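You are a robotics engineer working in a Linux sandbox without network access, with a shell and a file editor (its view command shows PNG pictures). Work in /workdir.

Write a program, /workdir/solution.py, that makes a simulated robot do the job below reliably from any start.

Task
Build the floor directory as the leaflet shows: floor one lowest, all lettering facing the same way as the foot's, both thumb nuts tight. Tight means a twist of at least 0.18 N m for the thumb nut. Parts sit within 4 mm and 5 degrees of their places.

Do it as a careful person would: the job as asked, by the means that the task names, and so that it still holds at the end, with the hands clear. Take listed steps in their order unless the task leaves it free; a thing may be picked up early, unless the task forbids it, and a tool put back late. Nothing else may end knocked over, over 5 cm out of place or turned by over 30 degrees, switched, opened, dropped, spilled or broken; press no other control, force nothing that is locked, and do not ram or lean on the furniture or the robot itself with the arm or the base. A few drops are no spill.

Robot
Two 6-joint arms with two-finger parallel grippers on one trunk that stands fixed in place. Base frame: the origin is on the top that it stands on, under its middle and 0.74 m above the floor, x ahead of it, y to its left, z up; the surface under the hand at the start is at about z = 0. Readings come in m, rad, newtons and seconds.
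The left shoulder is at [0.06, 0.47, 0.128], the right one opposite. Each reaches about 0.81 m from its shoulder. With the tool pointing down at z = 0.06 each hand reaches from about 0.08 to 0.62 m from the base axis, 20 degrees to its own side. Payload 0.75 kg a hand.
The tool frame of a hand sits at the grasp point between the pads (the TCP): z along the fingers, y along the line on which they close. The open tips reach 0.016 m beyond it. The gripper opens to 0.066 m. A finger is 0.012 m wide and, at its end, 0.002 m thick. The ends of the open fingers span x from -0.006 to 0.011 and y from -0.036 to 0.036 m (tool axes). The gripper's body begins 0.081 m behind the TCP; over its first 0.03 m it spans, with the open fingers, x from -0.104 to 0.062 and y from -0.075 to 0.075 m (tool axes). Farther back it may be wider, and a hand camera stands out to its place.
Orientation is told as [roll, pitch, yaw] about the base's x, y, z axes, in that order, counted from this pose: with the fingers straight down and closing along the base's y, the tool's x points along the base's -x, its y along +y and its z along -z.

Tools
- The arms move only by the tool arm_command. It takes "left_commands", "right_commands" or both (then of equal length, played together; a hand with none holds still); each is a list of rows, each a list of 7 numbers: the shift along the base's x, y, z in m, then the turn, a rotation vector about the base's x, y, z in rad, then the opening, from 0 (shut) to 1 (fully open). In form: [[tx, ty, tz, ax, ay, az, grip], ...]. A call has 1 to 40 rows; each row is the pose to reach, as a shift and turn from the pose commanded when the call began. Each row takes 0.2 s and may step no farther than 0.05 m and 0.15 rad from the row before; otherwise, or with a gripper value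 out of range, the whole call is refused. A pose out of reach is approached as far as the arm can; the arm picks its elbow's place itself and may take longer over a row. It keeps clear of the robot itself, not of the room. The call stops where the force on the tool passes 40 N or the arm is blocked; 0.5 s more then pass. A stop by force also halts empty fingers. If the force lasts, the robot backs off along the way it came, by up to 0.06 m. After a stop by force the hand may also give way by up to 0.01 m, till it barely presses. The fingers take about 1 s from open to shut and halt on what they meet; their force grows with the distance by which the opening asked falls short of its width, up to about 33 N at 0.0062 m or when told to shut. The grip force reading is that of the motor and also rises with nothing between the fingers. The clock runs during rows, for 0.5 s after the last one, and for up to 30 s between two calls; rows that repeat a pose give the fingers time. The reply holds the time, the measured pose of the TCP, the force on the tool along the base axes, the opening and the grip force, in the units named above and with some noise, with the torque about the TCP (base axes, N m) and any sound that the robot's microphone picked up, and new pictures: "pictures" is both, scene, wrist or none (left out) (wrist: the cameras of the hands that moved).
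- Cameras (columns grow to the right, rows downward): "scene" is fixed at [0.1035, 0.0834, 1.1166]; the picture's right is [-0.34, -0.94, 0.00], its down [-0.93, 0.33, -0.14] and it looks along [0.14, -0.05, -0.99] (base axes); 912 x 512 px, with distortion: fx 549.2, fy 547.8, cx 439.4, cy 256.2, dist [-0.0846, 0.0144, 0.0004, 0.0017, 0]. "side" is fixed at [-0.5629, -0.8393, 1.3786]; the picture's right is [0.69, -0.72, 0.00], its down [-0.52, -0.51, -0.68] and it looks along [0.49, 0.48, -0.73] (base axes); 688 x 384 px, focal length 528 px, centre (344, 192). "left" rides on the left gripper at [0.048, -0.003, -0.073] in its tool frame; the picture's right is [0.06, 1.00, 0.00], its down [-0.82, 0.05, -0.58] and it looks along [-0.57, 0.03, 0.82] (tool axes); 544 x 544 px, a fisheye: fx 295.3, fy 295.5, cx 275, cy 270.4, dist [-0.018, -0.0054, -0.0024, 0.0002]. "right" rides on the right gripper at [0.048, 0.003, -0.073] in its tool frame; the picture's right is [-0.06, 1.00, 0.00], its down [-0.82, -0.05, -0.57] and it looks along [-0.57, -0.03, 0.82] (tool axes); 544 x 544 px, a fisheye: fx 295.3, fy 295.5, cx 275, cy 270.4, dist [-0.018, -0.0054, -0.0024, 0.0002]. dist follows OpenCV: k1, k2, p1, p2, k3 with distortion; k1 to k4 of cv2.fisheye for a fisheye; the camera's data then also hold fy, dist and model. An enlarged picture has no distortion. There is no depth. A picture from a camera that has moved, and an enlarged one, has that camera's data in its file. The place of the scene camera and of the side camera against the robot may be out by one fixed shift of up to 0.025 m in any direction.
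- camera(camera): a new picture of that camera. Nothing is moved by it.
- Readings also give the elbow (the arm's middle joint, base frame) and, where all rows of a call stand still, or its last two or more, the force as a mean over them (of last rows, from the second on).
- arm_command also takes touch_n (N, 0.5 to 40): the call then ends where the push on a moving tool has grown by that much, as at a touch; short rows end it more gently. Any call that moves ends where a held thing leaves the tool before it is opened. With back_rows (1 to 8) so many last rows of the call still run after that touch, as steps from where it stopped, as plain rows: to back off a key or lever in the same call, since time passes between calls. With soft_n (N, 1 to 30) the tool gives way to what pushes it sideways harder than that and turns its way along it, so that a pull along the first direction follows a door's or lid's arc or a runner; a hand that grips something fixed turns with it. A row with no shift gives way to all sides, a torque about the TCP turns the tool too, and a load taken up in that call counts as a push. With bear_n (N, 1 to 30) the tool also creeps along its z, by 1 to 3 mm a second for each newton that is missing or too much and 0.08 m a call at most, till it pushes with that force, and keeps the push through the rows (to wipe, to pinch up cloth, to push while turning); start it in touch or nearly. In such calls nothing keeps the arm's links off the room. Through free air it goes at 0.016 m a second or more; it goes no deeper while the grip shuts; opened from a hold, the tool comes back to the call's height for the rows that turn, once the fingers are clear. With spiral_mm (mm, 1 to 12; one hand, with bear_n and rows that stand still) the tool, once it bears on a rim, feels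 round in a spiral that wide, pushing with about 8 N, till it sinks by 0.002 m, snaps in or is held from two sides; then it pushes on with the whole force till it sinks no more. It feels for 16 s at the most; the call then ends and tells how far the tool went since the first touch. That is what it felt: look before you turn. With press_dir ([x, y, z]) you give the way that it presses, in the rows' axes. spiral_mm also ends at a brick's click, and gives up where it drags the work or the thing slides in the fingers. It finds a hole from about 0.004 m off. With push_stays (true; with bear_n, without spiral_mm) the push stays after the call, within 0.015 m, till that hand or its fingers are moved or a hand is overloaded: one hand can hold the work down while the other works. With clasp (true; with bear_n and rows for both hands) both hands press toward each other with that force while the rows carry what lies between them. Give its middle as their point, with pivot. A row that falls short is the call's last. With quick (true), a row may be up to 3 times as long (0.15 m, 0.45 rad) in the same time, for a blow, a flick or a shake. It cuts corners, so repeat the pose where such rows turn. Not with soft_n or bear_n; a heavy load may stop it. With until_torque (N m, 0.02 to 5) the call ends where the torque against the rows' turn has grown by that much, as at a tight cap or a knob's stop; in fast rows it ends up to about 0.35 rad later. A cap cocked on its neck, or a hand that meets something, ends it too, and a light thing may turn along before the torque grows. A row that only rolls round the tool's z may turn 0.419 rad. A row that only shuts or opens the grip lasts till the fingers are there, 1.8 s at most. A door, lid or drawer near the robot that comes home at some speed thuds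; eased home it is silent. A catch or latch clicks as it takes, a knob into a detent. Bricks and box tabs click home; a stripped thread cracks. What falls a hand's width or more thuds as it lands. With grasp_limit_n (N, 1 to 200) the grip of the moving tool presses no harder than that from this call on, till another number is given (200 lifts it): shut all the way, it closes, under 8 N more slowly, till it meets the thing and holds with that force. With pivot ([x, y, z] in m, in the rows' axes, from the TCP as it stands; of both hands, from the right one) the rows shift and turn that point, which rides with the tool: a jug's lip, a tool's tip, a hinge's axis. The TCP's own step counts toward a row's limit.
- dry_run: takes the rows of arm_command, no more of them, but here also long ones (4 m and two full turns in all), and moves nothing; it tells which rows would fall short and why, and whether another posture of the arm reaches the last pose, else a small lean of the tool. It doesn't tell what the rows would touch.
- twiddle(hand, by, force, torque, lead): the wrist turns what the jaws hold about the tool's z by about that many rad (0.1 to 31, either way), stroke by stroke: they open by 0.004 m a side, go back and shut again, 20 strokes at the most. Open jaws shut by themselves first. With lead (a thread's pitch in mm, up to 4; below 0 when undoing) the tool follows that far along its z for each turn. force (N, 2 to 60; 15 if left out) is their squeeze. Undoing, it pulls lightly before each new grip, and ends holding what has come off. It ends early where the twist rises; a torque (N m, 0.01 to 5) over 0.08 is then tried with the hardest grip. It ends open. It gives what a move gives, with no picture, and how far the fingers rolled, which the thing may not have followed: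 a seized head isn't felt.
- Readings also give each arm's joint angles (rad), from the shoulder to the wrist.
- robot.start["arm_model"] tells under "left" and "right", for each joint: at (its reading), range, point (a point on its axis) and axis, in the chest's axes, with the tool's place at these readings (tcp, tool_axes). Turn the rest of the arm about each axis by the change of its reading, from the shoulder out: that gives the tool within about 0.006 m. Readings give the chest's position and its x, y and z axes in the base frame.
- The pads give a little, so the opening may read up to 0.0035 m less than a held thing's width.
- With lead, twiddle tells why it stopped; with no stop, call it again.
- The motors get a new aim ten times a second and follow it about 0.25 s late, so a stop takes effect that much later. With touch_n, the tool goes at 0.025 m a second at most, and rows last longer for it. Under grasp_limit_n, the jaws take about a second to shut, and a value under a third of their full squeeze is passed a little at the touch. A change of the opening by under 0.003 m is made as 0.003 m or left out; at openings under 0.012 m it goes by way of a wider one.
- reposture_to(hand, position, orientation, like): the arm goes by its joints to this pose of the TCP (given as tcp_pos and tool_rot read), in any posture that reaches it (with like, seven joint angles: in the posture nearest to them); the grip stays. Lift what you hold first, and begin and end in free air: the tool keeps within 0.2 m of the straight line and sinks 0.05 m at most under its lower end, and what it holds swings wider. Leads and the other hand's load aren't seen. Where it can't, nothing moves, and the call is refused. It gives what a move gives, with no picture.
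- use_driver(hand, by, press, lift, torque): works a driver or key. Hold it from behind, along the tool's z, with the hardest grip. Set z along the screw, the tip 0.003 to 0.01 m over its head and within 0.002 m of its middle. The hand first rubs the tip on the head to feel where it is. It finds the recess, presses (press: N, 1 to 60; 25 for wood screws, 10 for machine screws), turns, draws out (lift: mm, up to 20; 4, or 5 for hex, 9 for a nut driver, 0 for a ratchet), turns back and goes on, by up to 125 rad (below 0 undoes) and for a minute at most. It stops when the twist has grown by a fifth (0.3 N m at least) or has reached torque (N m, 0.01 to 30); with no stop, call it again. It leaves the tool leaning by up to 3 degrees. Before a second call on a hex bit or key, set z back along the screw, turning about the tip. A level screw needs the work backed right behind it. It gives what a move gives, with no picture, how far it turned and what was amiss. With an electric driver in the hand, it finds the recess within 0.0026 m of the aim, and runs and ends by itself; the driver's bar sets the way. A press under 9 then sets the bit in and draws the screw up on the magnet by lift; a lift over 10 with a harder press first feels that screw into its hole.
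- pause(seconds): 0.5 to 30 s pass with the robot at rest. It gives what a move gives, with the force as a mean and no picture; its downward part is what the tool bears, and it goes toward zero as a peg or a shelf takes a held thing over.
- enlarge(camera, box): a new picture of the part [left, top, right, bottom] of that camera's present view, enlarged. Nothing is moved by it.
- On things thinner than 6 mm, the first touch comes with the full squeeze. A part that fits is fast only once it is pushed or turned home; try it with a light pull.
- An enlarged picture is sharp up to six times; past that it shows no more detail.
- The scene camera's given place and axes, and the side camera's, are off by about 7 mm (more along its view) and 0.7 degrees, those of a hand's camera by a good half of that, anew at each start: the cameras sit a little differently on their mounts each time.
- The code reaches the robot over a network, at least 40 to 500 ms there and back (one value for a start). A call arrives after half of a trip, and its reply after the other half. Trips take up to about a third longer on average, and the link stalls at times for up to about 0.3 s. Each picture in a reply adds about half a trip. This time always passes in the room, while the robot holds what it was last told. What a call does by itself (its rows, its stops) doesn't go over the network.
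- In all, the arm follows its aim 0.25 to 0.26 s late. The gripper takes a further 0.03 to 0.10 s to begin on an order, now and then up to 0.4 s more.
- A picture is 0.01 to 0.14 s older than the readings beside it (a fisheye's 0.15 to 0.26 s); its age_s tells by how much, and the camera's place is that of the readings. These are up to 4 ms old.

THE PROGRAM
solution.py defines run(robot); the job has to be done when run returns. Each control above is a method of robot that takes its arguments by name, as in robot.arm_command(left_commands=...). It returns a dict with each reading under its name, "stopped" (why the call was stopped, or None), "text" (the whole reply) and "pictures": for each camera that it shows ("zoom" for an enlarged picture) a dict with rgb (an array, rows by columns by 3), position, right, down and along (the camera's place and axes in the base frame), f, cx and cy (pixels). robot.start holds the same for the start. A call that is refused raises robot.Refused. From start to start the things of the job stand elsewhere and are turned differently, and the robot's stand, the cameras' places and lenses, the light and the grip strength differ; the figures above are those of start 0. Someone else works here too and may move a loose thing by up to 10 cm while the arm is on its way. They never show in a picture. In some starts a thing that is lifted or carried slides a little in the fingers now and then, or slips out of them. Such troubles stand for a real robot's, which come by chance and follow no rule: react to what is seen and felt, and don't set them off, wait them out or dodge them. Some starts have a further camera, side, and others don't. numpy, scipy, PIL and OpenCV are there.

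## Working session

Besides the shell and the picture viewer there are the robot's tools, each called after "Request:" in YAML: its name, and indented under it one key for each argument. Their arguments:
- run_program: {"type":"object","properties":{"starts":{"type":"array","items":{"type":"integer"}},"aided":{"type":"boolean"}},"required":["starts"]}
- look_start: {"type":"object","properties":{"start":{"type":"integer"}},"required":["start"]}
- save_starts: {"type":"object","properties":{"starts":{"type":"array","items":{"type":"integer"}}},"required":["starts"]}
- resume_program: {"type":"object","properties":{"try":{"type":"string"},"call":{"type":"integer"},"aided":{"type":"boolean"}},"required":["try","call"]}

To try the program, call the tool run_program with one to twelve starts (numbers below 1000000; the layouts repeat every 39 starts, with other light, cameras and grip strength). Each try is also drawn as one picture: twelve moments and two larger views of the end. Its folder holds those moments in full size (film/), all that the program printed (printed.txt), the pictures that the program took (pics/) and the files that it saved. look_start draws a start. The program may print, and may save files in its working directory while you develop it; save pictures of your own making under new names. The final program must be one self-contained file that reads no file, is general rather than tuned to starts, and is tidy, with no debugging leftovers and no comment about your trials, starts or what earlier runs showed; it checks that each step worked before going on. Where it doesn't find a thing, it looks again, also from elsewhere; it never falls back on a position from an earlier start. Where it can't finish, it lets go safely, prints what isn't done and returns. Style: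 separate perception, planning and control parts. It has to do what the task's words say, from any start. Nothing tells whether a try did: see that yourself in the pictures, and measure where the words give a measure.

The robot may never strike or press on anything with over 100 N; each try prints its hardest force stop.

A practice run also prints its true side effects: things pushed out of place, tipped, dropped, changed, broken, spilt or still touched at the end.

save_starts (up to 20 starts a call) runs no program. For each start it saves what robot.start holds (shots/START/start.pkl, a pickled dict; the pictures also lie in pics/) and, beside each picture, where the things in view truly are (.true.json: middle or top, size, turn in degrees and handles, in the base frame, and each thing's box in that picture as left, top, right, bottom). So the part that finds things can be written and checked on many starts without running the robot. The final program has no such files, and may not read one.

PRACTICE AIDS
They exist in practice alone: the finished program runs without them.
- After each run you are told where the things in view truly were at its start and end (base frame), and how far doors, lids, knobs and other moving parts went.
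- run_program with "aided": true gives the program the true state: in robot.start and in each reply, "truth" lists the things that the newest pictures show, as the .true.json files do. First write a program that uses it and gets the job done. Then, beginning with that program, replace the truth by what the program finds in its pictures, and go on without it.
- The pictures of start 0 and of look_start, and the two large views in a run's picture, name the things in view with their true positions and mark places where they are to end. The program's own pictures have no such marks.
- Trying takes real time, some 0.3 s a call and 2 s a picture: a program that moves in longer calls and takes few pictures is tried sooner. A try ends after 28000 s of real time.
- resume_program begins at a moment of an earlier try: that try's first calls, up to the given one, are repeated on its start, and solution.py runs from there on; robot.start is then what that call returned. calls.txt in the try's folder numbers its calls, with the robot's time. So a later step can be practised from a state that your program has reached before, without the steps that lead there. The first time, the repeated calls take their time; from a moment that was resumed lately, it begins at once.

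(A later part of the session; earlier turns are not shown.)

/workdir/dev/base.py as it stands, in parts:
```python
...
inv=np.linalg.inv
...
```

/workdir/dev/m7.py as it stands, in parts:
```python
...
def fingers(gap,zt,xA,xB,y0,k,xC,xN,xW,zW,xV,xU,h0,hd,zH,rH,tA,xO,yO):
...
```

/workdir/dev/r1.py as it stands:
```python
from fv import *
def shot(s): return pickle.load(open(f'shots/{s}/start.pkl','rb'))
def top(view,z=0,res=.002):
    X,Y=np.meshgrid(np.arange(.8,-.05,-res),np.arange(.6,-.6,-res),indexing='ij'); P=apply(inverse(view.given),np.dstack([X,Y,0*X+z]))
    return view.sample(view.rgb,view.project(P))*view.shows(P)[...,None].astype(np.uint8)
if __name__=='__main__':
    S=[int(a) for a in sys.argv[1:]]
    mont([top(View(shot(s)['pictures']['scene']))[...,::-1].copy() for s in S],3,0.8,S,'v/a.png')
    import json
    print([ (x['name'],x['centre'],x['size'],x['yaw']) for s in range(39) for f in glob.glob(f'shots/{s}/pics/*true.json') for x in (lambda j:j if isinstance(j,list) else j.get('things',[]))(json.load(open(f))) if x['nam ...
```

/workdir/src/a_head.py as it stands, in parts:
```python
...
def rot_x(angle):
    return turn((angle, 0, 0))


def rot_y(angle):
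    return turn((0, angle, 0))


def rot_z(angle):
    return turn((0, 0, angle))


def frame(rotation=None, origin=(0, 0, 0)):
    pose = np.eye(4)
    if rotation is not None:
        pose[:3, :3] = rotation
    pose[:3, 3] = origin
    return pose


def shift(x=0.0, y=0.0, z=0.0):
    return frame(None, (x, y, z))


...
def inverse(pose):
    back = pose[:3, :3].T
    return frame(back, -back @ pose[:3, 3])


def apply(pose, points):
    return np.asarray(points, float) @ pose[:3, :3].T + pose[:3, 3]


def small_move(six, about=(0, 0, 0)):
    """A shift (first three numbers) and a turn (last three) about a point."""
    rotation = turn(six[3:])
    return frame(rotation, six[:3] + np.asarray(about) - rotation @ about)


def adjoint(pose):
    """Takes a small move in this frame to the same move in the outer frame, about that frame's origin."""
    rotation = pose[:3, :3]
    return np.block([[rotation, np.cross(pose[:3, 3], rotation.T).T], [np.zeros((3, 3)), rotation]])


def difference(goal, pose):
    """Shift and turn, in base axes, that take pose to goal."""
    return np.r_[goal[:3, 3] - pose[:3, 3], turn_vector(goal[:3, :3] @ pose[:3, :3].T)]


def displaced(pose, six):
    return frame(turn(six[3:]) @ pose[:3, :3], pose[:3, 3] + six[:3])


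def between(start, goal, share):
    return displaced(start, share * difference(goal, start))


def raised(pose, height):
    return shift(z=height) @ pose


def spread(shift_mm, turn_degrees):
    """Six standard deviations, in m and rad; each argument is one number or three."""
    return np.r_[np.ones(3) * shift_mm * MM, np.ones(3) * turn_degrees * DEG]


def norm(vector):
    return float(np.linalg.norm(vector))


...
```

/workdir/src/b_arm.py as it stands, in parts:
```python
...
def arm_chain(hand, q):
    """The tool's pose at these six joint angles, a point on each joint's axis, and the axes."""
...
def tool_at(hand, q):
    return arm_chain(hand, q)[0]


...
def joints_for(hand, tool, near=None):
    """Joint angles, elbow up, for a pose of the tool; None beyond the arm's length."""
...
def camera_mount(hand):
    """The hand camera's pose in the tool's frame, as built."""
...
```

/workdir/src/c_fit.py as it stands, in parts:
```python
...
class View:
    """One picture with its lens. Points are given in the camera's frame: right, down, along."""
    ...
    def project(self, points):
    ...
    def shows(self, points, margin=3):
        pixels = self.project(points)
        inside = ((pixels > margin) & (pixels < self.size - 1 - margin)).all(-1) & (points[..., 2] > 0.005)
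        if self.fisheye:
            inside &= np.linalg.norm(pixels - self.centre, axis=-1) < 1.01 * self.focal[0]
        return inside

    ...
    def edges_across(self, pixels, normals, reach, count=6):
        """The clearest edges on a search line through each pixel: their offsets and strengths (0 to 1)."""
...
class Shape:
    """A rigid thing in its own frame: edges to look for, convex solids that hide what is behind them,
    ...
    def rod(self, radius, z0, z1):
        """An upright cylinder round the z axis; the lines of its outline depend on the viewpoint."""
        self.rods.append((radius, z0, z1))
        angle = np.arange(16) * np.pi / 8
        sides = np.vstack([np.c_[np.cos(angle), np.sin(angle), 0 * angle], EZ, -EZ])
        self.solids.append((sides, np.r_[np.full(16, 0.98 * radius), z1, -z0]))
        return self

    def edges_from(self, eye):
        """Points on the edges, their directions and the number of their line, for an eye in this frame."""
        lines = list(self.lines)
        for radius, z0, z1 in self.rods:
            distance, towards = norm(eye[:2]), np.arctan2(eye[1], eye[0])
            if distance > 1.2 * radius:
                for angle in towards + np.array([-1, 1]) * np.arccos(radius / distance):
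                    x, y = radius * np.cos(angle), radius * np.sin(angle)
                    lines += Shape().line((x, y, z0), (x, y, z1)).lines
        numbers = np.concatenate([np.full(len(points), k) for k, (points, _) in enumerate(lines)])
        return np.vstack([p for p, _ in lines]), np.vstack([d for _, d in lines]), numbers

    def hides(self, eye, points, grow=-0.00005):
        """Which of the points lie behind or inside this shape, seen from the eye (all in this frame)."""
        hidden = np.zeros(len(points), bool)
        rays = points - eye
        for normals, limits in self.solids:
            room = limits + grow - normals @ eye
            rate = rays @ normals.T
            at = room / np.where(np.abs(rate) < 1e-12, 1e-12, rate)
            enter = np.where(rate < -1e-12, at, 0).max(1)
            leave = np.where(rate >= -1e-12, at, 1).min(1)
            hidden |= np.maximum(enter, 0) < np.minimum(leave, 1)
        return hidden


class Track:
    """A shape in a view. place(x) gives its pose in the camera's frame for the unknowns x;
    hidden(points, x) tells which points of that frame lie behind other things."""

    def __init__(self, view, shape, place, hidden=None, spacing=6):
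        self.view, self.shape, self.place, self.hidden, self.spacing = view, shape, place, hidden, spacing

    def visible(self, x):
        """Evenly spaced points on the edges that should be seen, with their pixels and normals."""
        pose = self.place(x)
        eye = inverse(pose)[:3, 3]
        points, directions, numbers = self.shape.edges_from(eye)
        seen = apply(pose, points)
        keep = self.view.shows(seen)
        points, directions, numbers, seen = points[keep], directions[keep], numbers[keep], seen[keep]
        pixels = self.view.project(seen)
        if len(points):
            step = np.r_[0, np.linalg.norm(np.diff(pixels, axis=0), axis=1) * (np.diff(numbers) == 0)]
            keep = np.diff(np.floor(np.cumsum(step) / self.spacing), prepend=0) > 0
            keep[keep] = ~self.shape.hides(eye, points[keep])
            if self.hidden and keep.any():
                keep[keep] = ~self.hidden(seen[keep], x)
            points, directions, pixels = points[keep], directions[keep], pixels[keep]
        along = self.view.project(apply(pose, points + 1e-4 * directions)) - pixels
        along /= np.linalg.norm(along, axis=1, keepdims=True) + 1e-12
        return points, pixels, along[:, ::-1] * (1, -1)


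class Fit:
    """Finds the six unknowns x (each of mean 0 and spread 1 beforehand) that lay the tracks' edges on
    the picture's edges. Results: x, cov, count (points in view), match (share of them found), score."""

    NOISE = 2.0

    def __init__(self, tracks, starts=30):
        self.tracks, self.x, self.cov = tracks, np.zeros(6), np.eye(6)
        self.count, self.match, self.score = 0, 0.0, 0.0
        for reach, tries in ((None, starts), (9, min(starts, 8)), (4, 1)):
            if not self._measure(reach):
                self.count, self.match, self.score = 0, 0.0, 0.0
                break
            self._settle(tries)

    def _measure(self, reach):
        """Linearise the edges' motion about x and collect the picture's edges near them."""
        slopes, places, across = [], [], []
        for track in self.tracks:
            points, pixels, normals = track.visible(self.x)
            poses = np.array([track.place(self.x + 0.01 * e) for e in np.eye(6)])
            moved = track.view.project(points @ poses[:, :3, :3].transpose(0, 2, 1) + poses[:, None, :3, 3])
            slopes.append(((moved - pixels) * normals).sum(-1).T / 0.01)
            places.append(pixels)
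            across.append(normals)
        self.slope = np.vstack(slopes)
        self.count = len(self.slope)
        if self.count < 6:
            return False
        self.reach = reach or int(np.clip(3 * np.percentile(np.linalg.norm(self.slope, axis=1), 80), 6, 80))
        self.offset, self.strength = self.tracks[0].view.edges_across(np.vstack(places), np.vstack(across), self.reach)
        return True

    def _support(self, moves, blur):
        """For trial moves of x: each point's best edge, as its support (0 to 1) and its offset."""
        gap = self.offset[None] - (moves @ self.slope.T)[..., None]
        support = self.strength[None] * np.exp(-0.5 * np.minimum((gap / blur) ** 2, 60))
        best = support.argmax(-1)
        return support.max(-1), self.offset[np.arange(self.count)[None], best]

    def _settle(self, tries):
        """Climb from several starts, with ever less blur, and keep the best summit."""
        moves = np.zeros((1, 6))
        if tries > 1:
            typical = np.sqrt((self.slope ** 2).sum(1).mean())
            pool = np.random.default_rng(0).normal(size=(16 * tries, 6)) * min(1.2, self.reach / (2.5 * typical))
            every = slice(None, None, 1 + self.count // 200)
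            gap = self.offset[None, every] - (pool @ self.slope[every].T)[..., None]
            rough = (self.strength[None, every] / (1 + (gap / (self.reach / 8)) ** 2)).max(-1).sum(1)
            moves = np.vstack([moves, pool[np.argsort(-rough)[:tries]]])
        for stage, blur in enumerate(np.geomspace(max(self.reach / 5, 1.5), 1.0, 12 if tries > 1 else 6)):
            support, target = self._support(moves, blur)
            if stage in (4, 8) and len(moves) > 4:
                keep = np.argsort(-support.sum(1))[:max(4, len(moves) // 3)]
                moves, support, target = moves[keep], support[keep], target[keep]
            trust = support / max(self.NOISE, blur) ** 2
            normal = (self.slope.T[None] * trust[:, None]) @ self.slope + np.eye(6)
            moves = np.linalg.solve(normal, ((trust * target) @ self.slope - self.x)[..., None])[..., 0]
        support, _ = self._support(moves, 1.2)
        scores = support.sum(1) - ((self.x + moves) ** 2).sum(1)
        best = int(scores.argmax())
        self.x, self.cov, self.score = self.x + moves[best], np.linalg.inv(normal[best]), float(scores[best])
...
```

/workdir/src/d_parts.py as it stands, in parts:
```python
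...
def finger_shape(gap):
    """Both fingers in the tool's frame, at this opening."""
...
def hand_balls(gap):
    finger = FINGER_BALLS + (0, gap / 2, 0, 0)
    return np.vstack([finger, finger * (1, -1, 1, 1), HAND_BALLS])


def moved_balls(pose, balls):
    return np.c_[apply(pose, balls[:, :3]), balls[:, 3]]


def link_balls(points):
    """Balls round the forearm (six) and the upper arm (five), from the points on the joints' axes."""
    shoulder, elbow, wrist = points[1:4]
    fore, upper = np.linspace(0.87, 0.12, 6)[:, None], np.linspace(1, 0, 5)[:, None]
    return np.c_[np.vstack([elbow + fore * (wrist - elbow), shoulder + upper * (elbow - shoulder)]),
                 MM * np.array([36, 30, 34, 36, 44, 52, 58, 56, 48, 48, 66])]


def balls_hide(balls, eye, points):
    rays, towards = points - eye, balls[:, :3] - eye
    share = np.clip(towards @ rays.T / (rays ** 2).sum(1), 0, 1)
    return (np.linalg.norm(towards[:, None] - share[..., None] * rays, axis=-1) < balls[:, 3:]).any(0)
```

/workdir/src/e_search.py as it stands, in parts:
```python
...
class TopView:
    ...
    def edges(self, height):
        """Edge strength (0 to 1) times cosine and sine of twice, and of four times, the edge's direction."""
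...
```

```bash
cd /workdir && python3 - <<'E'
s=open('src/c_fit.py').read()
s=s.replace("        self.rods.append((radius, z0, z1))\n","        self.rods.append((np.eye(4), radius, z0, z1))\n")
a=s.index('    def edges_from'); b=s.index('    def hides')
s=s[:a]+'''    def add(self, other, pose):
        rotation, origin = pose[:3, :3], pose[:3, 3]
        self.lines += [(apply(pose, points), directions @ rotation.T) for points, directions in other.lines]
        self.rods += [(pose @ rod[0], *rod[1:]) for rod in other.rods]
        self.solids += [(normals @ rotation.T, limits + normals @ rotation.T @ origin) for normals, limits in other.solids]
        return self

    def edges_from(self, eye):
        """Points on the edges, their directions and the number of their line, for an eye in this frame."""
        lines = list(self.lines)
        for pose, radius, z0, z1 in self.rods:
            x, y, _ = apply(inverse(pose), eye)
            if np.hypot(x, y) > 1.2 * radius:
                for angle in np.arctan2(y, x) + np.array([-1, 1]) * np.arccos(radius / np.hypot(x, y)):
                    ends = [(radius * np.cos(angle), radius * np.sin(angle), z) for z in (z0, z1)]
                    lines += Shape().line(*apply(pose, ends)).lines
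        numbers = np.concatenate([np.full(len(points), k) for k, (points, _) in enumerate(lines)])
        return np.vstack([p for p, _ in lines]), np.vstack([d for _, d in lines]), numbers

'''+s[b:]
a=s.index('class Track:'); b=s.index('    def _support')
s=s[:a]+'''class Fit:
    """Lays a shape's edges on a picture's edges. The shape is expected at the pose guess (camera frame),
    give or take a small move with the covariance doubt; hidden(points) tells what lies behind other things.
    Results: pose, x and cov (the move, in units of the doubt), count (edge points in view), match (the
    share of them that was found) and score."""

    NOISE = 2.0

    def __init__(self, view, shape, guess, doubt, hidden=None, starts=30, spacing=5):
        self.view, self.shape, self.guess, self.hidden, self.spacing = view, shape, guess, hidden, spacing
        self.root, self.x, self.cov = np.linalg.cholesky(doubt), np.zeros(6), np.eye(6)
        for reach, tries in ((None, starts), (9, min(starts, 8)), (4, 1)):
            if not self._measure(reach):
                self.count, self.match, self.score = 0, 0.0, 0.0
                break
            self._settle(tries)
        self.pose = self.place(self.x)

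    def place(self, x):
        return self.guess @ small_move(self.root @ x)

    def visible(self):
        """Evenly spaced points on the edges that should be seen, with their pixels and normals."""
        pose = self.place(self.x)
        eye = inverse(pose)[:3, 3]
        points, directions, numbers = self.shape.edges_from(eye)
        seen = apply(pose, points)
        keep = self.view.shows(seen)
        points, directions, numbers, seen = points[keep], directions[keep], numbers[keep], seen[keep]
        pixels = self.view.project(seen)
        if len(points):
            step = np.r_[0, np.linalg.norm(np.diff(pixels, axis=0), axis=1) * (np.diff(numbers) == 0)]
            keep = np.diff(np.floor(np.cumsum(step) / self.spacing), prepend=0) > 0
            keep[keep] = ~self.shape.hides(eye, points[keep])
            if self.hidden and keep.any():
                keep[keep] = ~self.hidden(seen[keep])
            points, directions, pixels = points[keep], directions[keep], pixels[keep]
        along = self.view.project(apply(pose, points + 1e-4 * directions)) - pixels
        along /= np.linalg.norm(along, axis=1, keepdims=True) + 1e-12
        return points, pixels, along[:, ::-1] * (1, -1)

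    def _measure(self, reach):
        """Linearise the edges' motion about x and collect the picture's edges near them."""
        points, pixels, normals = self.visible()
        self.count = len(points)
        if self.count < 6:
            return False
        moved = np.array([self.view.project(apply(self.place(self.x + 0.01 * e), points)) for e in np.eye(6)])
        self.slope = ((moved - pixels) * normals).sum(-1).T / 0.01
        self.reach = reach or int(np.clip(3 * np.percentile(np.linalg.norm(self.slope, axis=1), 80), 6, 80))
        self.offset, self.strength = self.view.edges_across(pixels, normals, self.reach)
        return True

'''+s[b:]
open('src/c_fit.py','w').write(s)
E
cat > src/f_belief.py <<'E'
# ======================================================================================================
# Perception: what is believed about arms, cameras and things
# ======================================================================================================

class Belief:
    """One covariance over the errors of all poses; every fitted picture corrects all that it bears on."""

    def __init__(self):
        self.cov, self.members = np.zeros((0, 0)), []

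    def enrol(self, member):
        self.members.append(member)
        self.cov = np.pad(self.cov, (0, 6))
        return slice(len(self.cov) - 6, len(self.cov))

    def fade(self, slot, keep, doubt):
        """Keep a share of what is known about six errors and fill up with fresh doubt."""
        self.cov[slot] *= keep
        self.cov[:, slot] *= keep
        self.cov[slot, slot] += (1 - keep ** 2) * np.diag(doubt ** 2)

    def relation(self, body, other):
        """How the errors move a body against another one, as a small move in the body's frame."""
        return adjoint(inverse(body.pose)) @ (body.slope() - other.slope())

    def learn(self, fit, slope, noise):
        back = np.linalg.inv(fit.root)
        slope, noise, sharpness = back @ slope, back @ noise @ back.T, np.linalg.inv(fit.cov)
        news = sharpness - np.eye(6)
        gain = self.cov @ slope.T @ np.linalg.inv(np.eye(6) + news @ (slope @ self.cov @ slope.T + noise))
        change = gain @ sharpness @ fit.x
        self.cov = self.cov - gain @ news @ slope @ self.cov
        self.cov = (self.cov + self.cov.T) / 2
        for number, member in enumerate(self.members):
            member.absorb(change[6 * number:6 * number + 6])


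class Limb:
    """An arm's joints: the motors' readings and their constant offsets."""

    def __init__(self, belief, hand):
        self.belief, self.hand, self.parent = belief, hand, None
        self.slot, self.read, self.offset, self.gap = belief.enrol(self), None, np.zeros(6), OPENING
        belief.fade(self.slot, 0, np.array([0.8, 0.9, 0.9, 2.3, 1.8, 1.8]) * DEG)

    @property
    def joints(self):
        return self.read + self.offset

    @property
    def pose(self):
        return tool_at(self.hand, self.joints)

    def slope(self):
        _, points, axes = arm_chain(self.hand, self.joints)
        slope = np.zeros((6, len(self.belief.cov)))
        slope[:, self.slot] = np.hstack([np.cross(points, axes), axes]).T
        return slope

    def absorb(self, change):
        self.offset = self.offset + change


class Body:
    """A thing, a camera or a tool. It sits on a parent, or on the table if that is None."""

    def __init__(self, belief, name, shape, parent, local, doubt):
        self.belief, self.name, self.shape, self.slot = belief, name, shape, belief.enrol(self)
        self.attach(parent, local, doubt)

    def attach(self, parent, local, doubt, pivot=np.eye(4)):
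        """The doubt is about small moves of the frame pivot, which is given in the body's frame."""
        self.parent, self.local, self.pivot = parent, local, pivot
        self.belief.fade(self.slot, 0, doubt)

    def loosen(self, doubt):
        self.belief.cov[self.slot, self.slot] += np.diag(doubt ** 2)

    @property
    def pose(self):
        return self.parent.pose @ self.local if self.parent else self.local

    def rides_on(self, other):
        return self is other or isinstance(self.parent, Body) and self.parent.rides_on(other)

    def slope(self):
        slope = self.parent.slope() if self.parent else np.zeros((6, len(self.belief.cov)))
        slope[:, self.slot] += adjoint(self.pose @ self.pivot)
        return slope

    def absorb(self, change):
        self.local = self.local @ self.pivot @ small_move(change) @ inverse(self.pivot)


class World:
    """The believed state of the workplace."""

    SWAY = spread(0.7, 0.15)

    def __init__(self, start):
        self.belief, self.things = Belief(), []
        self.limbs = {hand: Limb(self.belief, hand) for hand in HANDS}
        self.tools, self.cameras = {}, {}
        for hand, limb in self.limbs.items():
            self.tools[hand] = Body(self.belief, hand + " tool", None, limb, np.eye(4), self.SWAY)
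        for name, picture in start["pictures"].items():
            if name in HANDS:
                place = self.tools[name], camera_mount(name), spread((2.5, 2.5, 5), 0.3)
            else:
                place = None, View(picture).given, spread((13, 13, 16), 0.5)
            self.cameras[name] = Body(self.belief, name, None, *place)
        self.note(start)

    def note(self, reply):
        for hand, limb in self.limbs.items():
            if hand + "_tcp_pos" in reply:
                motors = np.delete(reply[hand + "_joint angles"], 2) * JOINT_SIGN[hand]
                self.note_tool(hand, read_pose(reply, hand), motors)
                limb.gap = reply[hand + "_finger_gap"]

    def note_tool(self, hand, pose, near):
        """A new reading of a tool's pose. What is known of its sway fades as the arm moves."""
        limb, tool = self.limbs[hand], self.tools[hand]
        read = joints_for(hand, pose, near)
        read = near if read is None or np.abs(read - near).max() > 0.2 else read
        keep = 0.0 if limb.read is None else 0.98 * np.exp(-norm(read - limb.read))
        limb.read, tool.local = read, between(np.eye(4), tool.local, keep)
        self.belief.fade(tool.slot, keep, self.SWAY)

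    def add(self, name, shape, parent, local, doubt):
        self.things.append(Body(self.belief, name, shape, parent, local, doubt))
        return self.things[-1]

    def load(self, hand):
        return next((thing for thing in self.things if thing.parent is self.tools[hand]), None)

    def loaded_shape(self, body):
        """A body's shape together with all that sits on it."""
        shape, back = Shape(), inverse(body.pose)
        for thing in self.things:
            if thing.rides_on(body):
                shape.add(thing.shape, back @ thing.pose)
        return shape

    def arm_balls(self, hand, joints=None, gap=None):
        limb = self.limbs[hand]
        tool, points, _ = arm_chain(hand, limb.joints if joints is None else joints)
        return np.vstack([moved_balls(tool, hand_balls(limb.gap if gap is None else gap)), link_balls(points)])

    def screen(self, camera, skip):
        """A test of which points, in a camera's frame, lie behind the arms or behind things not in skip."""
        pose = self.cameras[camera].pose
        shapes = [(thing.shape, thing.pose, -0.0002) for thing in self.things if thing not in skip]
        shapes += [(finger_shape(round(self.limbs[h].gap, 3)), self.tools[h].pose, 0.0008) for h in HANDS]
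        balls = np.vstack([self.arm_balls(h)[FINGERS + len(HAND_BALLS) * (h == camera):] for h in HANDS])
        shapes = [(shape, inverse(where) @ pose, grow) for shape, where, grow in shapes]

        def hidden(points):
            behind = balls_hide(balls, pose[:3, 3], apply(pose, points))
            for shape, back, grow in shapes:
                behind |= shape.hides(back[:3, 3], apply(back, points), grow)
            return behind

        return hidden


def read_pose(reply, hand):
    roll, pitch, yaw = reply[hand + "_tool_rot"]
    return frame(rot_z(yaw) @ rot_y(pitch) @ rot_x(roll) @ DOWN, reply[hand + "_tcp_pos"])


class Eyes:
    """Takes pictures and corrects the world's belief by them."""

    def __init__(self, robot, world):
        self.robot, self.world, self.belief = robot, world, world.belief
        self.whole = {name: View(picture) for name, picture in robot.start["pictures"].items()}

    def picture(self, camera, points=None):
        """A new picture; enlarged round the given points, where that pays."""
        box = None if points is None else self._box(camera, points)
        if box is None:
            view = View(self.robot.camera(camera=camera)["pictures"][camera])
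        else:
            view = View(self.robot.enlarge(camera=camera, box=box)["pictures"]["zoom"])
        view.camera = camera
        if camera in HANDS:
            self.world.note_tool(camera, view.given @ inverse(camera_mount(camera)), self.world.limbs[camera].read)
        return view

    def _box(self, camera, points):
        whole = self.whole[camera]
        pixels = whole.project(apply(inverse(self.world.cameras[camera].pose), points))
        pixels = np.clip(pixels, 0, whole.size)
        share = max(((np.ptp(pixels, axis=0) + 30) / whole.size).max(), 0.2)
        if share > 0.6:
            return None
        half = share * whole.size / 2
        middle = np.clip((pixels.min(0) + pixels.max(0)) / 2, half, whole.size - half)
        return [int(side) for side in np.r_[middle - half, middle + half]]

    def shown(self, camera, points, skip=()):
        """Which points of the base frame a camera should see."""
        seen = apply(inverse(self.world.cameras[camera].pose), points)
        return self.whole[camera].shows(seen, 10) & ~self.world.screen(camera, skip)(seen)

    def noise(self, seen):
        """Covariance of what a fit gets wrong however well it matches, for a pose in the camera's frame."""
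        ray = np.r_[inverse(seen)[:3, 3], 0, 0, 0]
        return np.diag(spread(0.15, 0.08) ** 2) + 0.002 ** 2 * np.outer(ray, ray)

    def fit(self, view, body, loaded=False, doubt=None, guess=np.eye(4)):
        """Fit a body, alone or with what sits on it, without learning from it."""
        camera = self.world.cameras[view.camera]
        seen = inverse(camera.pose) @ body.pose @ guess
        slope = self.belief.relation(body, camera)
        doubt = 1.5 * slope @ self.belief.cov @ slope.T + 4 * self.noise(seen) if doubt is None else np.diag(doubt ** 2)
        skip = [thing for thing in self.world.things if thing is body or loaded and thing.rides_on(body)]
        shape = self.world.loaded_shape(body) if loaded else body.shape
        return Fit(view, shape, seen, doubt, self.world.screen(view.camera, skip))

    def sight(self, view, body, loaded=False, doubt=None, least=0.5):
        """Fit a body and learn from it. True if it was found, False if not, None if too little is in view."""
        fit = self.fit(view, body, loaded, doubt)
        if fit.count < 14:
            return None
        if fit.match < least:
            return False
        self.learn(view, body, fit)
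        return True

    def learn(self, view, body, fit):
        noise = self.noise(fit.pose) + np.diag((0.03 * fit.root @ fit.x) ** 2)
        self.belief.learn(fit, self.belief.relation(body, self.world.cameras[view.camera]), noise)

    def sight_fingers(self, view):
        """Finds where a hand's camera sits against its own fingers."""
        tool, camera = self.world.tools[view.camera], self.world.cameras[view.camera]
        slope, seen = self.belief.relation(tool, camera), inverse(camera.local)
        doubt = 1.5 * slope @ self.belief.cov @ slope.T + self.noise(seen)
        fit = Fit(view, finger_shape(round(self.world.limbs[view.camera].gap, 4)), seen, doubt, spacing=4)
        if fit.match > 0.7:
            self.learn(view, tool, fit)
        return fit.match > 0.7


E
cat > src/h_room.py <<'E'
# ======================================================================================================
# Planning: room for the arms
# ======================================================================================================

class Trouble(Exception):
    """A step did not work out."""


POSTURE_LOW = np.array([-2.6, -1.6, 0.42, -2.9, 0.22, -2.95])
POSTURE_HIGH = np.array([2.6, 1.1, 2.95, 2.9, 2.1, 2.95])
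FIXTURES = [(shift(0, 0, 0.6), np.array([0.045, 0.045, 0.6])), (shift(0.8, 0, 0.5), np.array([0.05, 1, 0.5])),
            (shift(-0.3, 0, 0.5), np.array([0.05, 1, 0.5])), (shift(0, 0.9, 0.5), np.array([1, 0.05, 0.5])),
            (shift(0, -0.9, 0.5), np.array([1, 0.05, 0.5]))]
PLINTHS = [(shift(0.03, 0.47 * side, 0.04), np.array([0.1, 0.075, 0.04])) for side in (-1, 1)]


def other_hand(hand):
    return HANDS[hand == "left"]


def posture(hand, tool):
    """Joint angles for a pose of the tool, away from the limits and singularities; else None."""
    q = joints_for(hand, tool)
    return q if q is not None and (q > POSTURE_LOW).all() and (q < POSTURE_HIGH).all() else None


def strain(q):
    """How near a posture is to full stretch, a straight wrist or a joint's limit."""
    limits = np.minimum(q - POSTURE_LOW, POSTURE_HIGH - q).min()
    return (0.45 / (q[2] - 0.197)) ** 4 + (0.35 / q[4]) ** 2 + 0.05 / (limits + 0.05) + 0.1 * q[3] ** 2


def bulk_balls(shape):
    """Balls that enclose a long thing, in its own frame."""
    balls = []
    for pose, half in shape.blocks:
        axis = int(half.argmax())
        radius = norm(np.delete(half, axis))
        for along in np.linspace(-1, 1, 1 + int(1.6 * half[axis] / radius)) * max(half[axis] - radius / 2, 0):
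            balls.append(np.r_[apply(pose, along * np.eye(3)[axis]), radius])
    return np.array(balls)


def ball_gap(these, those):
    return (np.linalg.norm(these[:, None, :3] - those[:, :3], axis=-1) - these[:, 3:] - those[:, 3]).min()


class Room:
    """What one arm has to keep clear of. The fingers may come near the things in touching, and the table,
    unless touching is None; the things in without are left out; so is the other arm if alone."""

    def __init__(self, world, hand, gap=None, touching=None, without=(), alone=False):
        self.hand, other, load = hand, other_hand(hand), world.load(hand)
        self.balls = hand_balls(world.limbs[hand].gap if gap is None else gap)
        self.touching = touching is not None
        if load and not self.touching:
            self.balls = np.vstack([self.balls, moved_balls(load.local, bulk_balls(load.shape))])
        things = [t for t in world.things if t is not load and t not in without and not (alone and t is world.load(other))]
        blocks = [(t.pose @ pose, half, t in (touching or ())) for t in things for pose, half in t.shape.blocks]
        blocks += [(pose, half, False) for pose, half in FIXTURES + PLINTHS]
        backs = np.array([inverse(pose) for pose, _, _ in blocks])
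        self.turns, self.shifts = backs[:, :3, :3].reshape(-1, 3).T, backs[:, :3, 3].ravel()
        self.halves = np.array([half for _, half, _ in blocks]).ravel()
        self.excused = np.zeros((len(self.balls) + 9, len(blocks)))
        self.excused[:FINGERS] = [near for _, _, near in blocks]
        self.excused[-3:, -len(PLINTHS):] = 1
        self.others = None if alone else world.arm_balls(other)

    def clearance(self, q):
        tool, points, _ = arm_chain(self.hand, q)
        links, hand = link_balls(points), moved_balls(tool, self.balls)
        balls = np.vstack([hand, links[:9]])
        outside = np.maximum(np.abs(balls[:, :3] @ self.turns + self.shifts) - self.halves, 0)
        apart = np.sqrt((outside ** 2).reshape(len(balls), -1, 3).sum(-1)) - balls[:, 3:] + self.excused
        low = balls[FINGERS * self.touching:]
        least = min(apart.min(), (low[:, 2] - low[:, 3]).min(), ball_gap(hand, links[7:]))
        return least if self.others is None else min(least, ball_gap(balls, self.others))

    def cost(self, tools, least):
        """The hardship of holding the tool at all these poses; infinite if one is out of reach or too tight."""
        postures = [posture(self.hand, tool) for tool in tools]
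        if any(q is None for q in postures) or np.abs(np.diff(postures, axis=0)).max(initial=0) > 1.5:
            return np.inf
        tightest = np.inf
        for q in postures:
            tightest = min(tightest, self.clearance(q))
            if tightest < least:
                return np.inf
        return max(strain(q) for q in postures) + (0.012 / (tightest + 0.002)) ** 2


class Route:
    """A way through joint space that keeps a margin, which shrinks near ends that lie in tight places."""

    MARGIN, LEVERS = 0.03, np.array([0.55, 0.55, 0.45, 0.3, 0.3, 0.15])

    def __init__(self, room, start, goal):
        self.room, self.start, self.goal = room, start, goal
        self.ends = [(q, room.clearance(q) - 0.004) for q in (start, goal)]

    def length(self, a, b):
        return np.linalg.norm((b - a) * self.LEVERS, axis=-1)

    def slack(self, q):
        return self.room.clearance(q) - min(self.MARGIN, *(near + 0.12 * self.length(q, end) for end, near in self.ends))

    def advance(self, a, b):
        """How far, as a share, the straight way from a to b is free."""
        length, done, safe = self.length(a, b) + 1e-9, 0.0, 0.0
        while True:
            slack = self.slack(a + (b - a) * min(done, 1))
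            if slack < 0:
                return safe
            if done >= 1:
                return 1.0
            safe, done = done, done + max(0.7 * slack, 0.008) / length

    def find(self):
        if self.advance(self.start, self.goal) == 1:
            return [self.start, self.goal]
        random = np.random.default_rng(0)
        trees = [([self.start], [None]), ([self.goal], [None])]
        for attempt in range(1200):
            width = np.array([0.4, 0.4, 0.4, 0.25, 0.25, 0.3]) * (0.6 + attempt / 400)
            target = self.start + (self.goal - self.start) * random.uniform() + width * random.normal(size=6)
            target = np.clip(target - (0, 0.2, 0, 0, 0, 0), POSTURE_LOW, POSTURE_HIGH)
            for nodes, parents in trees[::(-1) ** attempt]:
                nearest = int(self.length(np.array(nodes), target).argmin())
                share = self.advance(nodes[nearest], target)
                if share == 0:
                    break
                target = nodes[nearest] + share * (target - nodes[nearest])
                nodes.append(target)
                parents.append(nearest)
            if self.length(trees[0][0][-1], trees[1][0][-1]) < 1e-9:
                return self.shortened(self.branch(*trees[0])[::-1] + self.branch(*trees[1])[1:], random)
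        return None

    @staticmethod
    def branch(nodes, parents):
        numbers = [len(nodes) - 1]
        while parents[numbers[-1]] is not None:
            numbers.append(parents[numbers[-1]])
        return [nodes[number] for number in numbers]

    def shortened(self, path, random):
        for _ in range(40):
            if len(path) < 3:
                break
            i, j = sorted(random.choice(len(path) - 1, 2, replace=False))
            a, b = (path[k] + (path[k + 1] - path[k]) * random.uniform() for k in (i, j))
            if self.advance(a, b) == 1:
                path = path[:i + 1] + [a, b] + path[j + 1:]
        return path


def viewing_pose(hand, point, bearing, elevation, distance):
    """The tool's pose from which its camera sees a point above the fingertips."""
    rotation = rot_z(bearing) @ rot_y(elevation + 18 * DEG - np.pi / 2) @ DOWN
    ray = np.array([np.cos(elevation) * np.cos(bearing), np.cos(elevation) * np.sin(bearing), -np.sin(elevation)])
    return frame(rotation, point - distance * ray - rotation @ camera_mount(hand)[:3, 3])


def parking_pose(hand):
    return frame(DOWN, (0.34, 0.56 if hand == "left" else -0.56, 0.32))


E
cat > src/k_control.py <<'E'
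# ======================================================================================================
# Control
# ======================================================================================================

class Stopped(Trouble):
    """The robot ended a move early."""


class Arm:
    """Moves one arm along true joint angles. The commands lead each joint by its sag and its friction,
    which depend on the side toward which it last moved and are learnt from where it comes to rest."""

    PLAY = np.array([2, 4, 4, 2, 3, 3]) * 0.001

    def __init__(self, robot, world, hand):
        self.robot, self.world, self.hand = robot, world, hand
        self.limb, self.tool = world.limbs[hand], world.tools[hand]
        self.aim, self.aim_known, self.opening = read_pose(robot.start, hand), False, OPENING
        self.side, self.bias, self.reply = np.zeros(6), np.zeros((2, 6)), robot.start

    def call(self, control, **arguments):
        self.reply = getattr(self.robot, control)(**arguments)
        self.world.note(self.reply)
        if self.reply["stopped"] or control == "twiddle":
            self.aim, self.aim_known = read_pose(self.reply, self.hand), False
        return self.reply

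    def regain_aim(self):
        """In free air: make the commanded pose known again."""
        if not self.aim_known:
            aim = tool_at(self.hand, self.limb.read + self.lead(self.limb.joints))
            angles = Rotation.from_matrix(aim[:3, :3] @ DOWN).as_euler("xyz")
            try:
                self.aim, self.aim_known, before = aim, True, self.aim
                self.call("reposture_to", hand=self.hand, position=aim[:3, 3].tolist(), orientation=angles.tolist())
            except self.robot.Refused:
                self.aim, self.aim_known = before, False

    def lead(self, q):
        tool, points, _ = arm_chain(self.hand, q)
        lever = norm((tool[:3, 3] - 0.1 * tool[:3, 2] - points[1])[:2])
        back = np.array([-3, -10 - 60 * lever, -15, -2.5, -4, -4]) * 0.001 + self.bias[0]
        forth = np.array([3, 0, -1, 2.5, 4, 4]) * 0.001 + self.bias[1]
        return back + (forth - back) * (self.side + 1) / 2

    def paced(self, path, pace):
        """The path's joint angles row by row, slower at both ends."""
        dense = np.vstack([path[:1]] + [np.linspace(a, b, 2 + int(norm(b - a) / 0.05))[1:] for a, b in zip(path, path[1:])])
        tools = [tool_at(self.hand, q) for q in dense]
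        steps = np.array([difference(b, a) for a, b in zip(tools, tools[1:])])
        rows = np.maximum(np.linalg.norm(steps[:, :3], axis=1) / 0.04, np.linalg.norm(steps[:, 3:], axis=1) / 0.13)
        clock = np.r_[0, np.cumsum(rows / pace + 1e-9)]
        ticks = np.cumsum(np.r_[0.5, np.ones(max(int(np.ceil(clock[-1] - 1)), 0)), 0.5])
        return np.array([np.interp(ticks * clock[-1] / ticks[-1], clock, joint) for joint in dense.T]).T

    def follow(self, path, pace=1.0, free=True, rest=2):
        """Move from the present joint angles along these. Only moves in free air teach the leads."""
        aims, last = [], self.limb.joints
        for q in self.paced([last] + list(path), pace):
            self.side, last = np.clip(self.side + (q - last) / self.PLAY, -1, 1), q
            aims.append(tool_at(self.hand, q - self.limb.offset + self.lead(q)))
        self.send(aims + aims[-1:] * rest)
        if free and rest:
            error = np.clip(last - self.limb.joints, -0.012, 0.012)
            self.bias = np.clip(self.bias + 0.6 * error * np.maximum(np.outer((-1, 1), self.side), 0), -0.03, 0.03)

    def send(self, aims):
        rows = [self.aim]
        for aim in aims:
            last, step = rows[-1], difference(aim, rows[-1])
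            count = 1 + int(max(norm(step[:3]) / 0.049, norm(step[3:]) / 0.147))
            rows += [displaced(last, step * k / count) for k in range(1, count + 1)]
        first = 1
        while first < len(rows):
            moves = [difference(aim, self.aim) for aim in rows[first:first + 40]]
            count = next((k for k, move in enumerate(moves) if norm(move[3:]) > 2.9), len(moves))
            first, self.aim = first + count, rows[first + count - 1]
            commands = [move.tolist() + [self.opening / OPENING] for move in moves[:count]]
            if self.call("arm_command", **{self.hand + "_commands": commands})["stopped"]:
                raise Stopped(self.reply["stopped"])

    def joints_at(self, tool):
        q = joints_for(self.hand, tool @ inverse(self.tool.local), self.limb.joints)
        if q is None or (q - self.limb.offset < JOINT_LOW).any() or (q - self.limb.offset > JOINT_HIGH).any():
            raise Trouble(f"out of the {self.hand} arm's reach")
        return q

    def line(self, *tools, pace=0.5, free=True, rest=2):
        """Move the tool in straight lines through these true poses."""
        path = []
        for a, b in zip((self.tool.pose,) + tools, tools):
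            count = 1 + int(norm(difference(b, a) * (1, 1, 1, 0.2, 0.2, 0.2)) / 0.01)
            path += [self.joints_at(between(a, b, k / count)) for k in range(1, count + 1)]
        self.follow(path, pace, free, rest)

    def miss(self, tool, points):
        """How far points that ride with the tool lie from where they would at this pose of it."""
        return apply(self.tool.pose, points) - apply(tool, points)

    def settle(self, tool, points, across=0.001, height=0.002, tries=4):
        """Move to a pose until points that ride with the tool are there, in plan and in height."""
        for _ in range(tries):
            self.line(tool)
            miss = self.miss(tool, points)
            if np.linalg.norm(miss[:, :2], axis=1).max() < across and np.abs(miss[:, 2]).max() < height:
                return True
        return False

    def grip(self, opening):
        self.opening = float(np.clip(opening, 0, OPENING))
        self.send([self.aim])


E
```

```text
(no output)
```

```bash
cd /workdir && cat > dev/r4.py <<'E'
from r1 import *
for h in HANDS:
    A=np.array([np.r_[shot(s)[h+'_tcp_pos'],shot(s)[h+'_tool_rot'],np.delete(shot(s)[h+'_joint angles'],2)*JOINT_SIGN[h]] for s in range(39)])
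    print(h,'\n',A.min(0).round(2),'\n',A.max(0).round(2)); print(np.unique(A[:,:6].round(2)[:,[0,1,2]],axis=0)[::3].tolist())
print(shot(3).keys(), shot(3)['pictures'].keys())
E
python3 dev/r4.py
```

```text
left 
 [ 0.28  0.09  0.25  0.    0.   -0.   -0.93 -0.28  0.84 -0.    1.63 -0.93] 
 [0.44 0.49 0.35 0.01 0.01 0.   0.08 0.47 1.75 0.   1.99 0.08]
[[0.28, 0.31, 0.34], [0.29, 0.34, 0.31], [0.3, 0.19, 0.25], [0.31, 0.17, 0.25], [0.31, 0.35, 0.27], [0.32, 0.16, 0.25], [0.32, 0.49, 0.29], [0.33, 0.37, 0.29], [0.34, 0.11, 0.25], [0.35, 0.23, 0.25], [0.44, 0.41, 0.25]]
right 
 [ 0.27 -0.47  0.2  -0.01  0.   -0.    0.   -0.07  0.37 -0.    1.49 -0.  ] 
 [ 0.4  -0.01  0.28  0.    0.01  0.    1.1   0.74  1.73  0.    2.05  1.1 ]
[[0.27, -0.11, 0.25], [0.28, -0.07, 0.27], [0.29, -0.01, 0.25], [0.32, -0.15, 0.27], [0.33, -0.13, 0.25], [0.34, -0.24, 0.25], [0.34, -0.09, 0.25], [0.4, -0.47, 0.2]]
dict_keys(['stopped', 'text', 'time_s', 'left_tcp_pos', 'left_tool_rot', 'left_ft_force', 'left_wrist_torque', 'left_finger_gap', 'left_grip_force', 'left_joint angles', 'left_elbow', 'right_tcp_pos', 'right_tool_rot', 'right_ft_force', 'right_wrist_torque', 'right_finger_gap', 'right_grip_force', 'right_joint angles', 'right_elbow', 'chest position', 'chest axes', 'pictures', 'arm_model']) dict_keys(['scene', 'right', 'left', 'side'])
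```

```bash
cd /workdir && cat > build.sh <<'E'
#!/bin/bash
# build.sh [extra files]: solution.py = src + extras
cat src/*.py "$@" > solution.py && python3 -m py_compile solution.py
E
chmod +x build.sh
cat > exp/e5.py <<'E'
import pickle,time
class Rec:
    def __init__(s,r): s.r=r; s.start=r.start; s.Refused=r.Refused; s.log=[]
    def __getattr__(s,n):
        def f(**k):
            r=getattr(s.r,n)(**k); s.log.append((n,k,r)); return r
        return f
def run(robot):
    robot=Rec(robot); world=World(robot.start); eyes=Eyes(robot,world); arms={h:Arm(robot,world,h) for h in HANDS}
    np.set_printoptions(precision=1,suppress=True,linewidth=200); t0=time.time()
    for h,a in arms.items():
        a.regain_aim(); up=a.limb.joints+(0,-.25,0,0,.25,0)
        a.follow([up,posture(h,parking_pose(h))]); print(h,difference(parking_pose(h),a.tool.pose)*1e3)
    eyes.picture('scene'); eyes.picture('side')
    for h,a in arms.items():
        print(eyes.sight_fingers(eyes.picture(h)), difference(world.cameras[h].local,camera_mount(h))*1e3)
        a.grip(0.02); a.send([a.aim]*2); print(a.limb.gap,eyes.sight_fingers(eyes.picture(h)), difference(world.cameras[h].local,camera_mount(h))*1e3); a.grip(1)
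    for h,a in arms.items():
        s=1 if h=='left' else -1
        for P,b,e,d in (((0.30,0.25*s,0),-s*0.5,1.2,0.40),((0.31,0.05*s,0),-s*0.9,1.1,0.42)):
            T=viewing_pose(h,np.array(P),b,e,d); q=posture(h,T); a.follow([q]); print(h,T[:3,3]*1e3,difference(T,a.tool.pose)*1e3); eyes.picture(h)
        if h=='left':
            eyes.picture('right')
        for k in range(3):
            T=raised(T,-0.012) if k else raised(T,0.03); a.line(T); print(' line',difference(T,a.tool.pose)*1e3)
        for k in range(3): a.line(T); print(' again',difference(T,a.tool.pose)*1e3)
        a.follow([posture(h,parking_pose(h))])
    print(time.time()-t0)
    pickle.dump(dict(start=robot.start,log=robot.log),open('data.pkl','wb'))
E
./build.sh exp/e5.py
```

```text
(no output)
```

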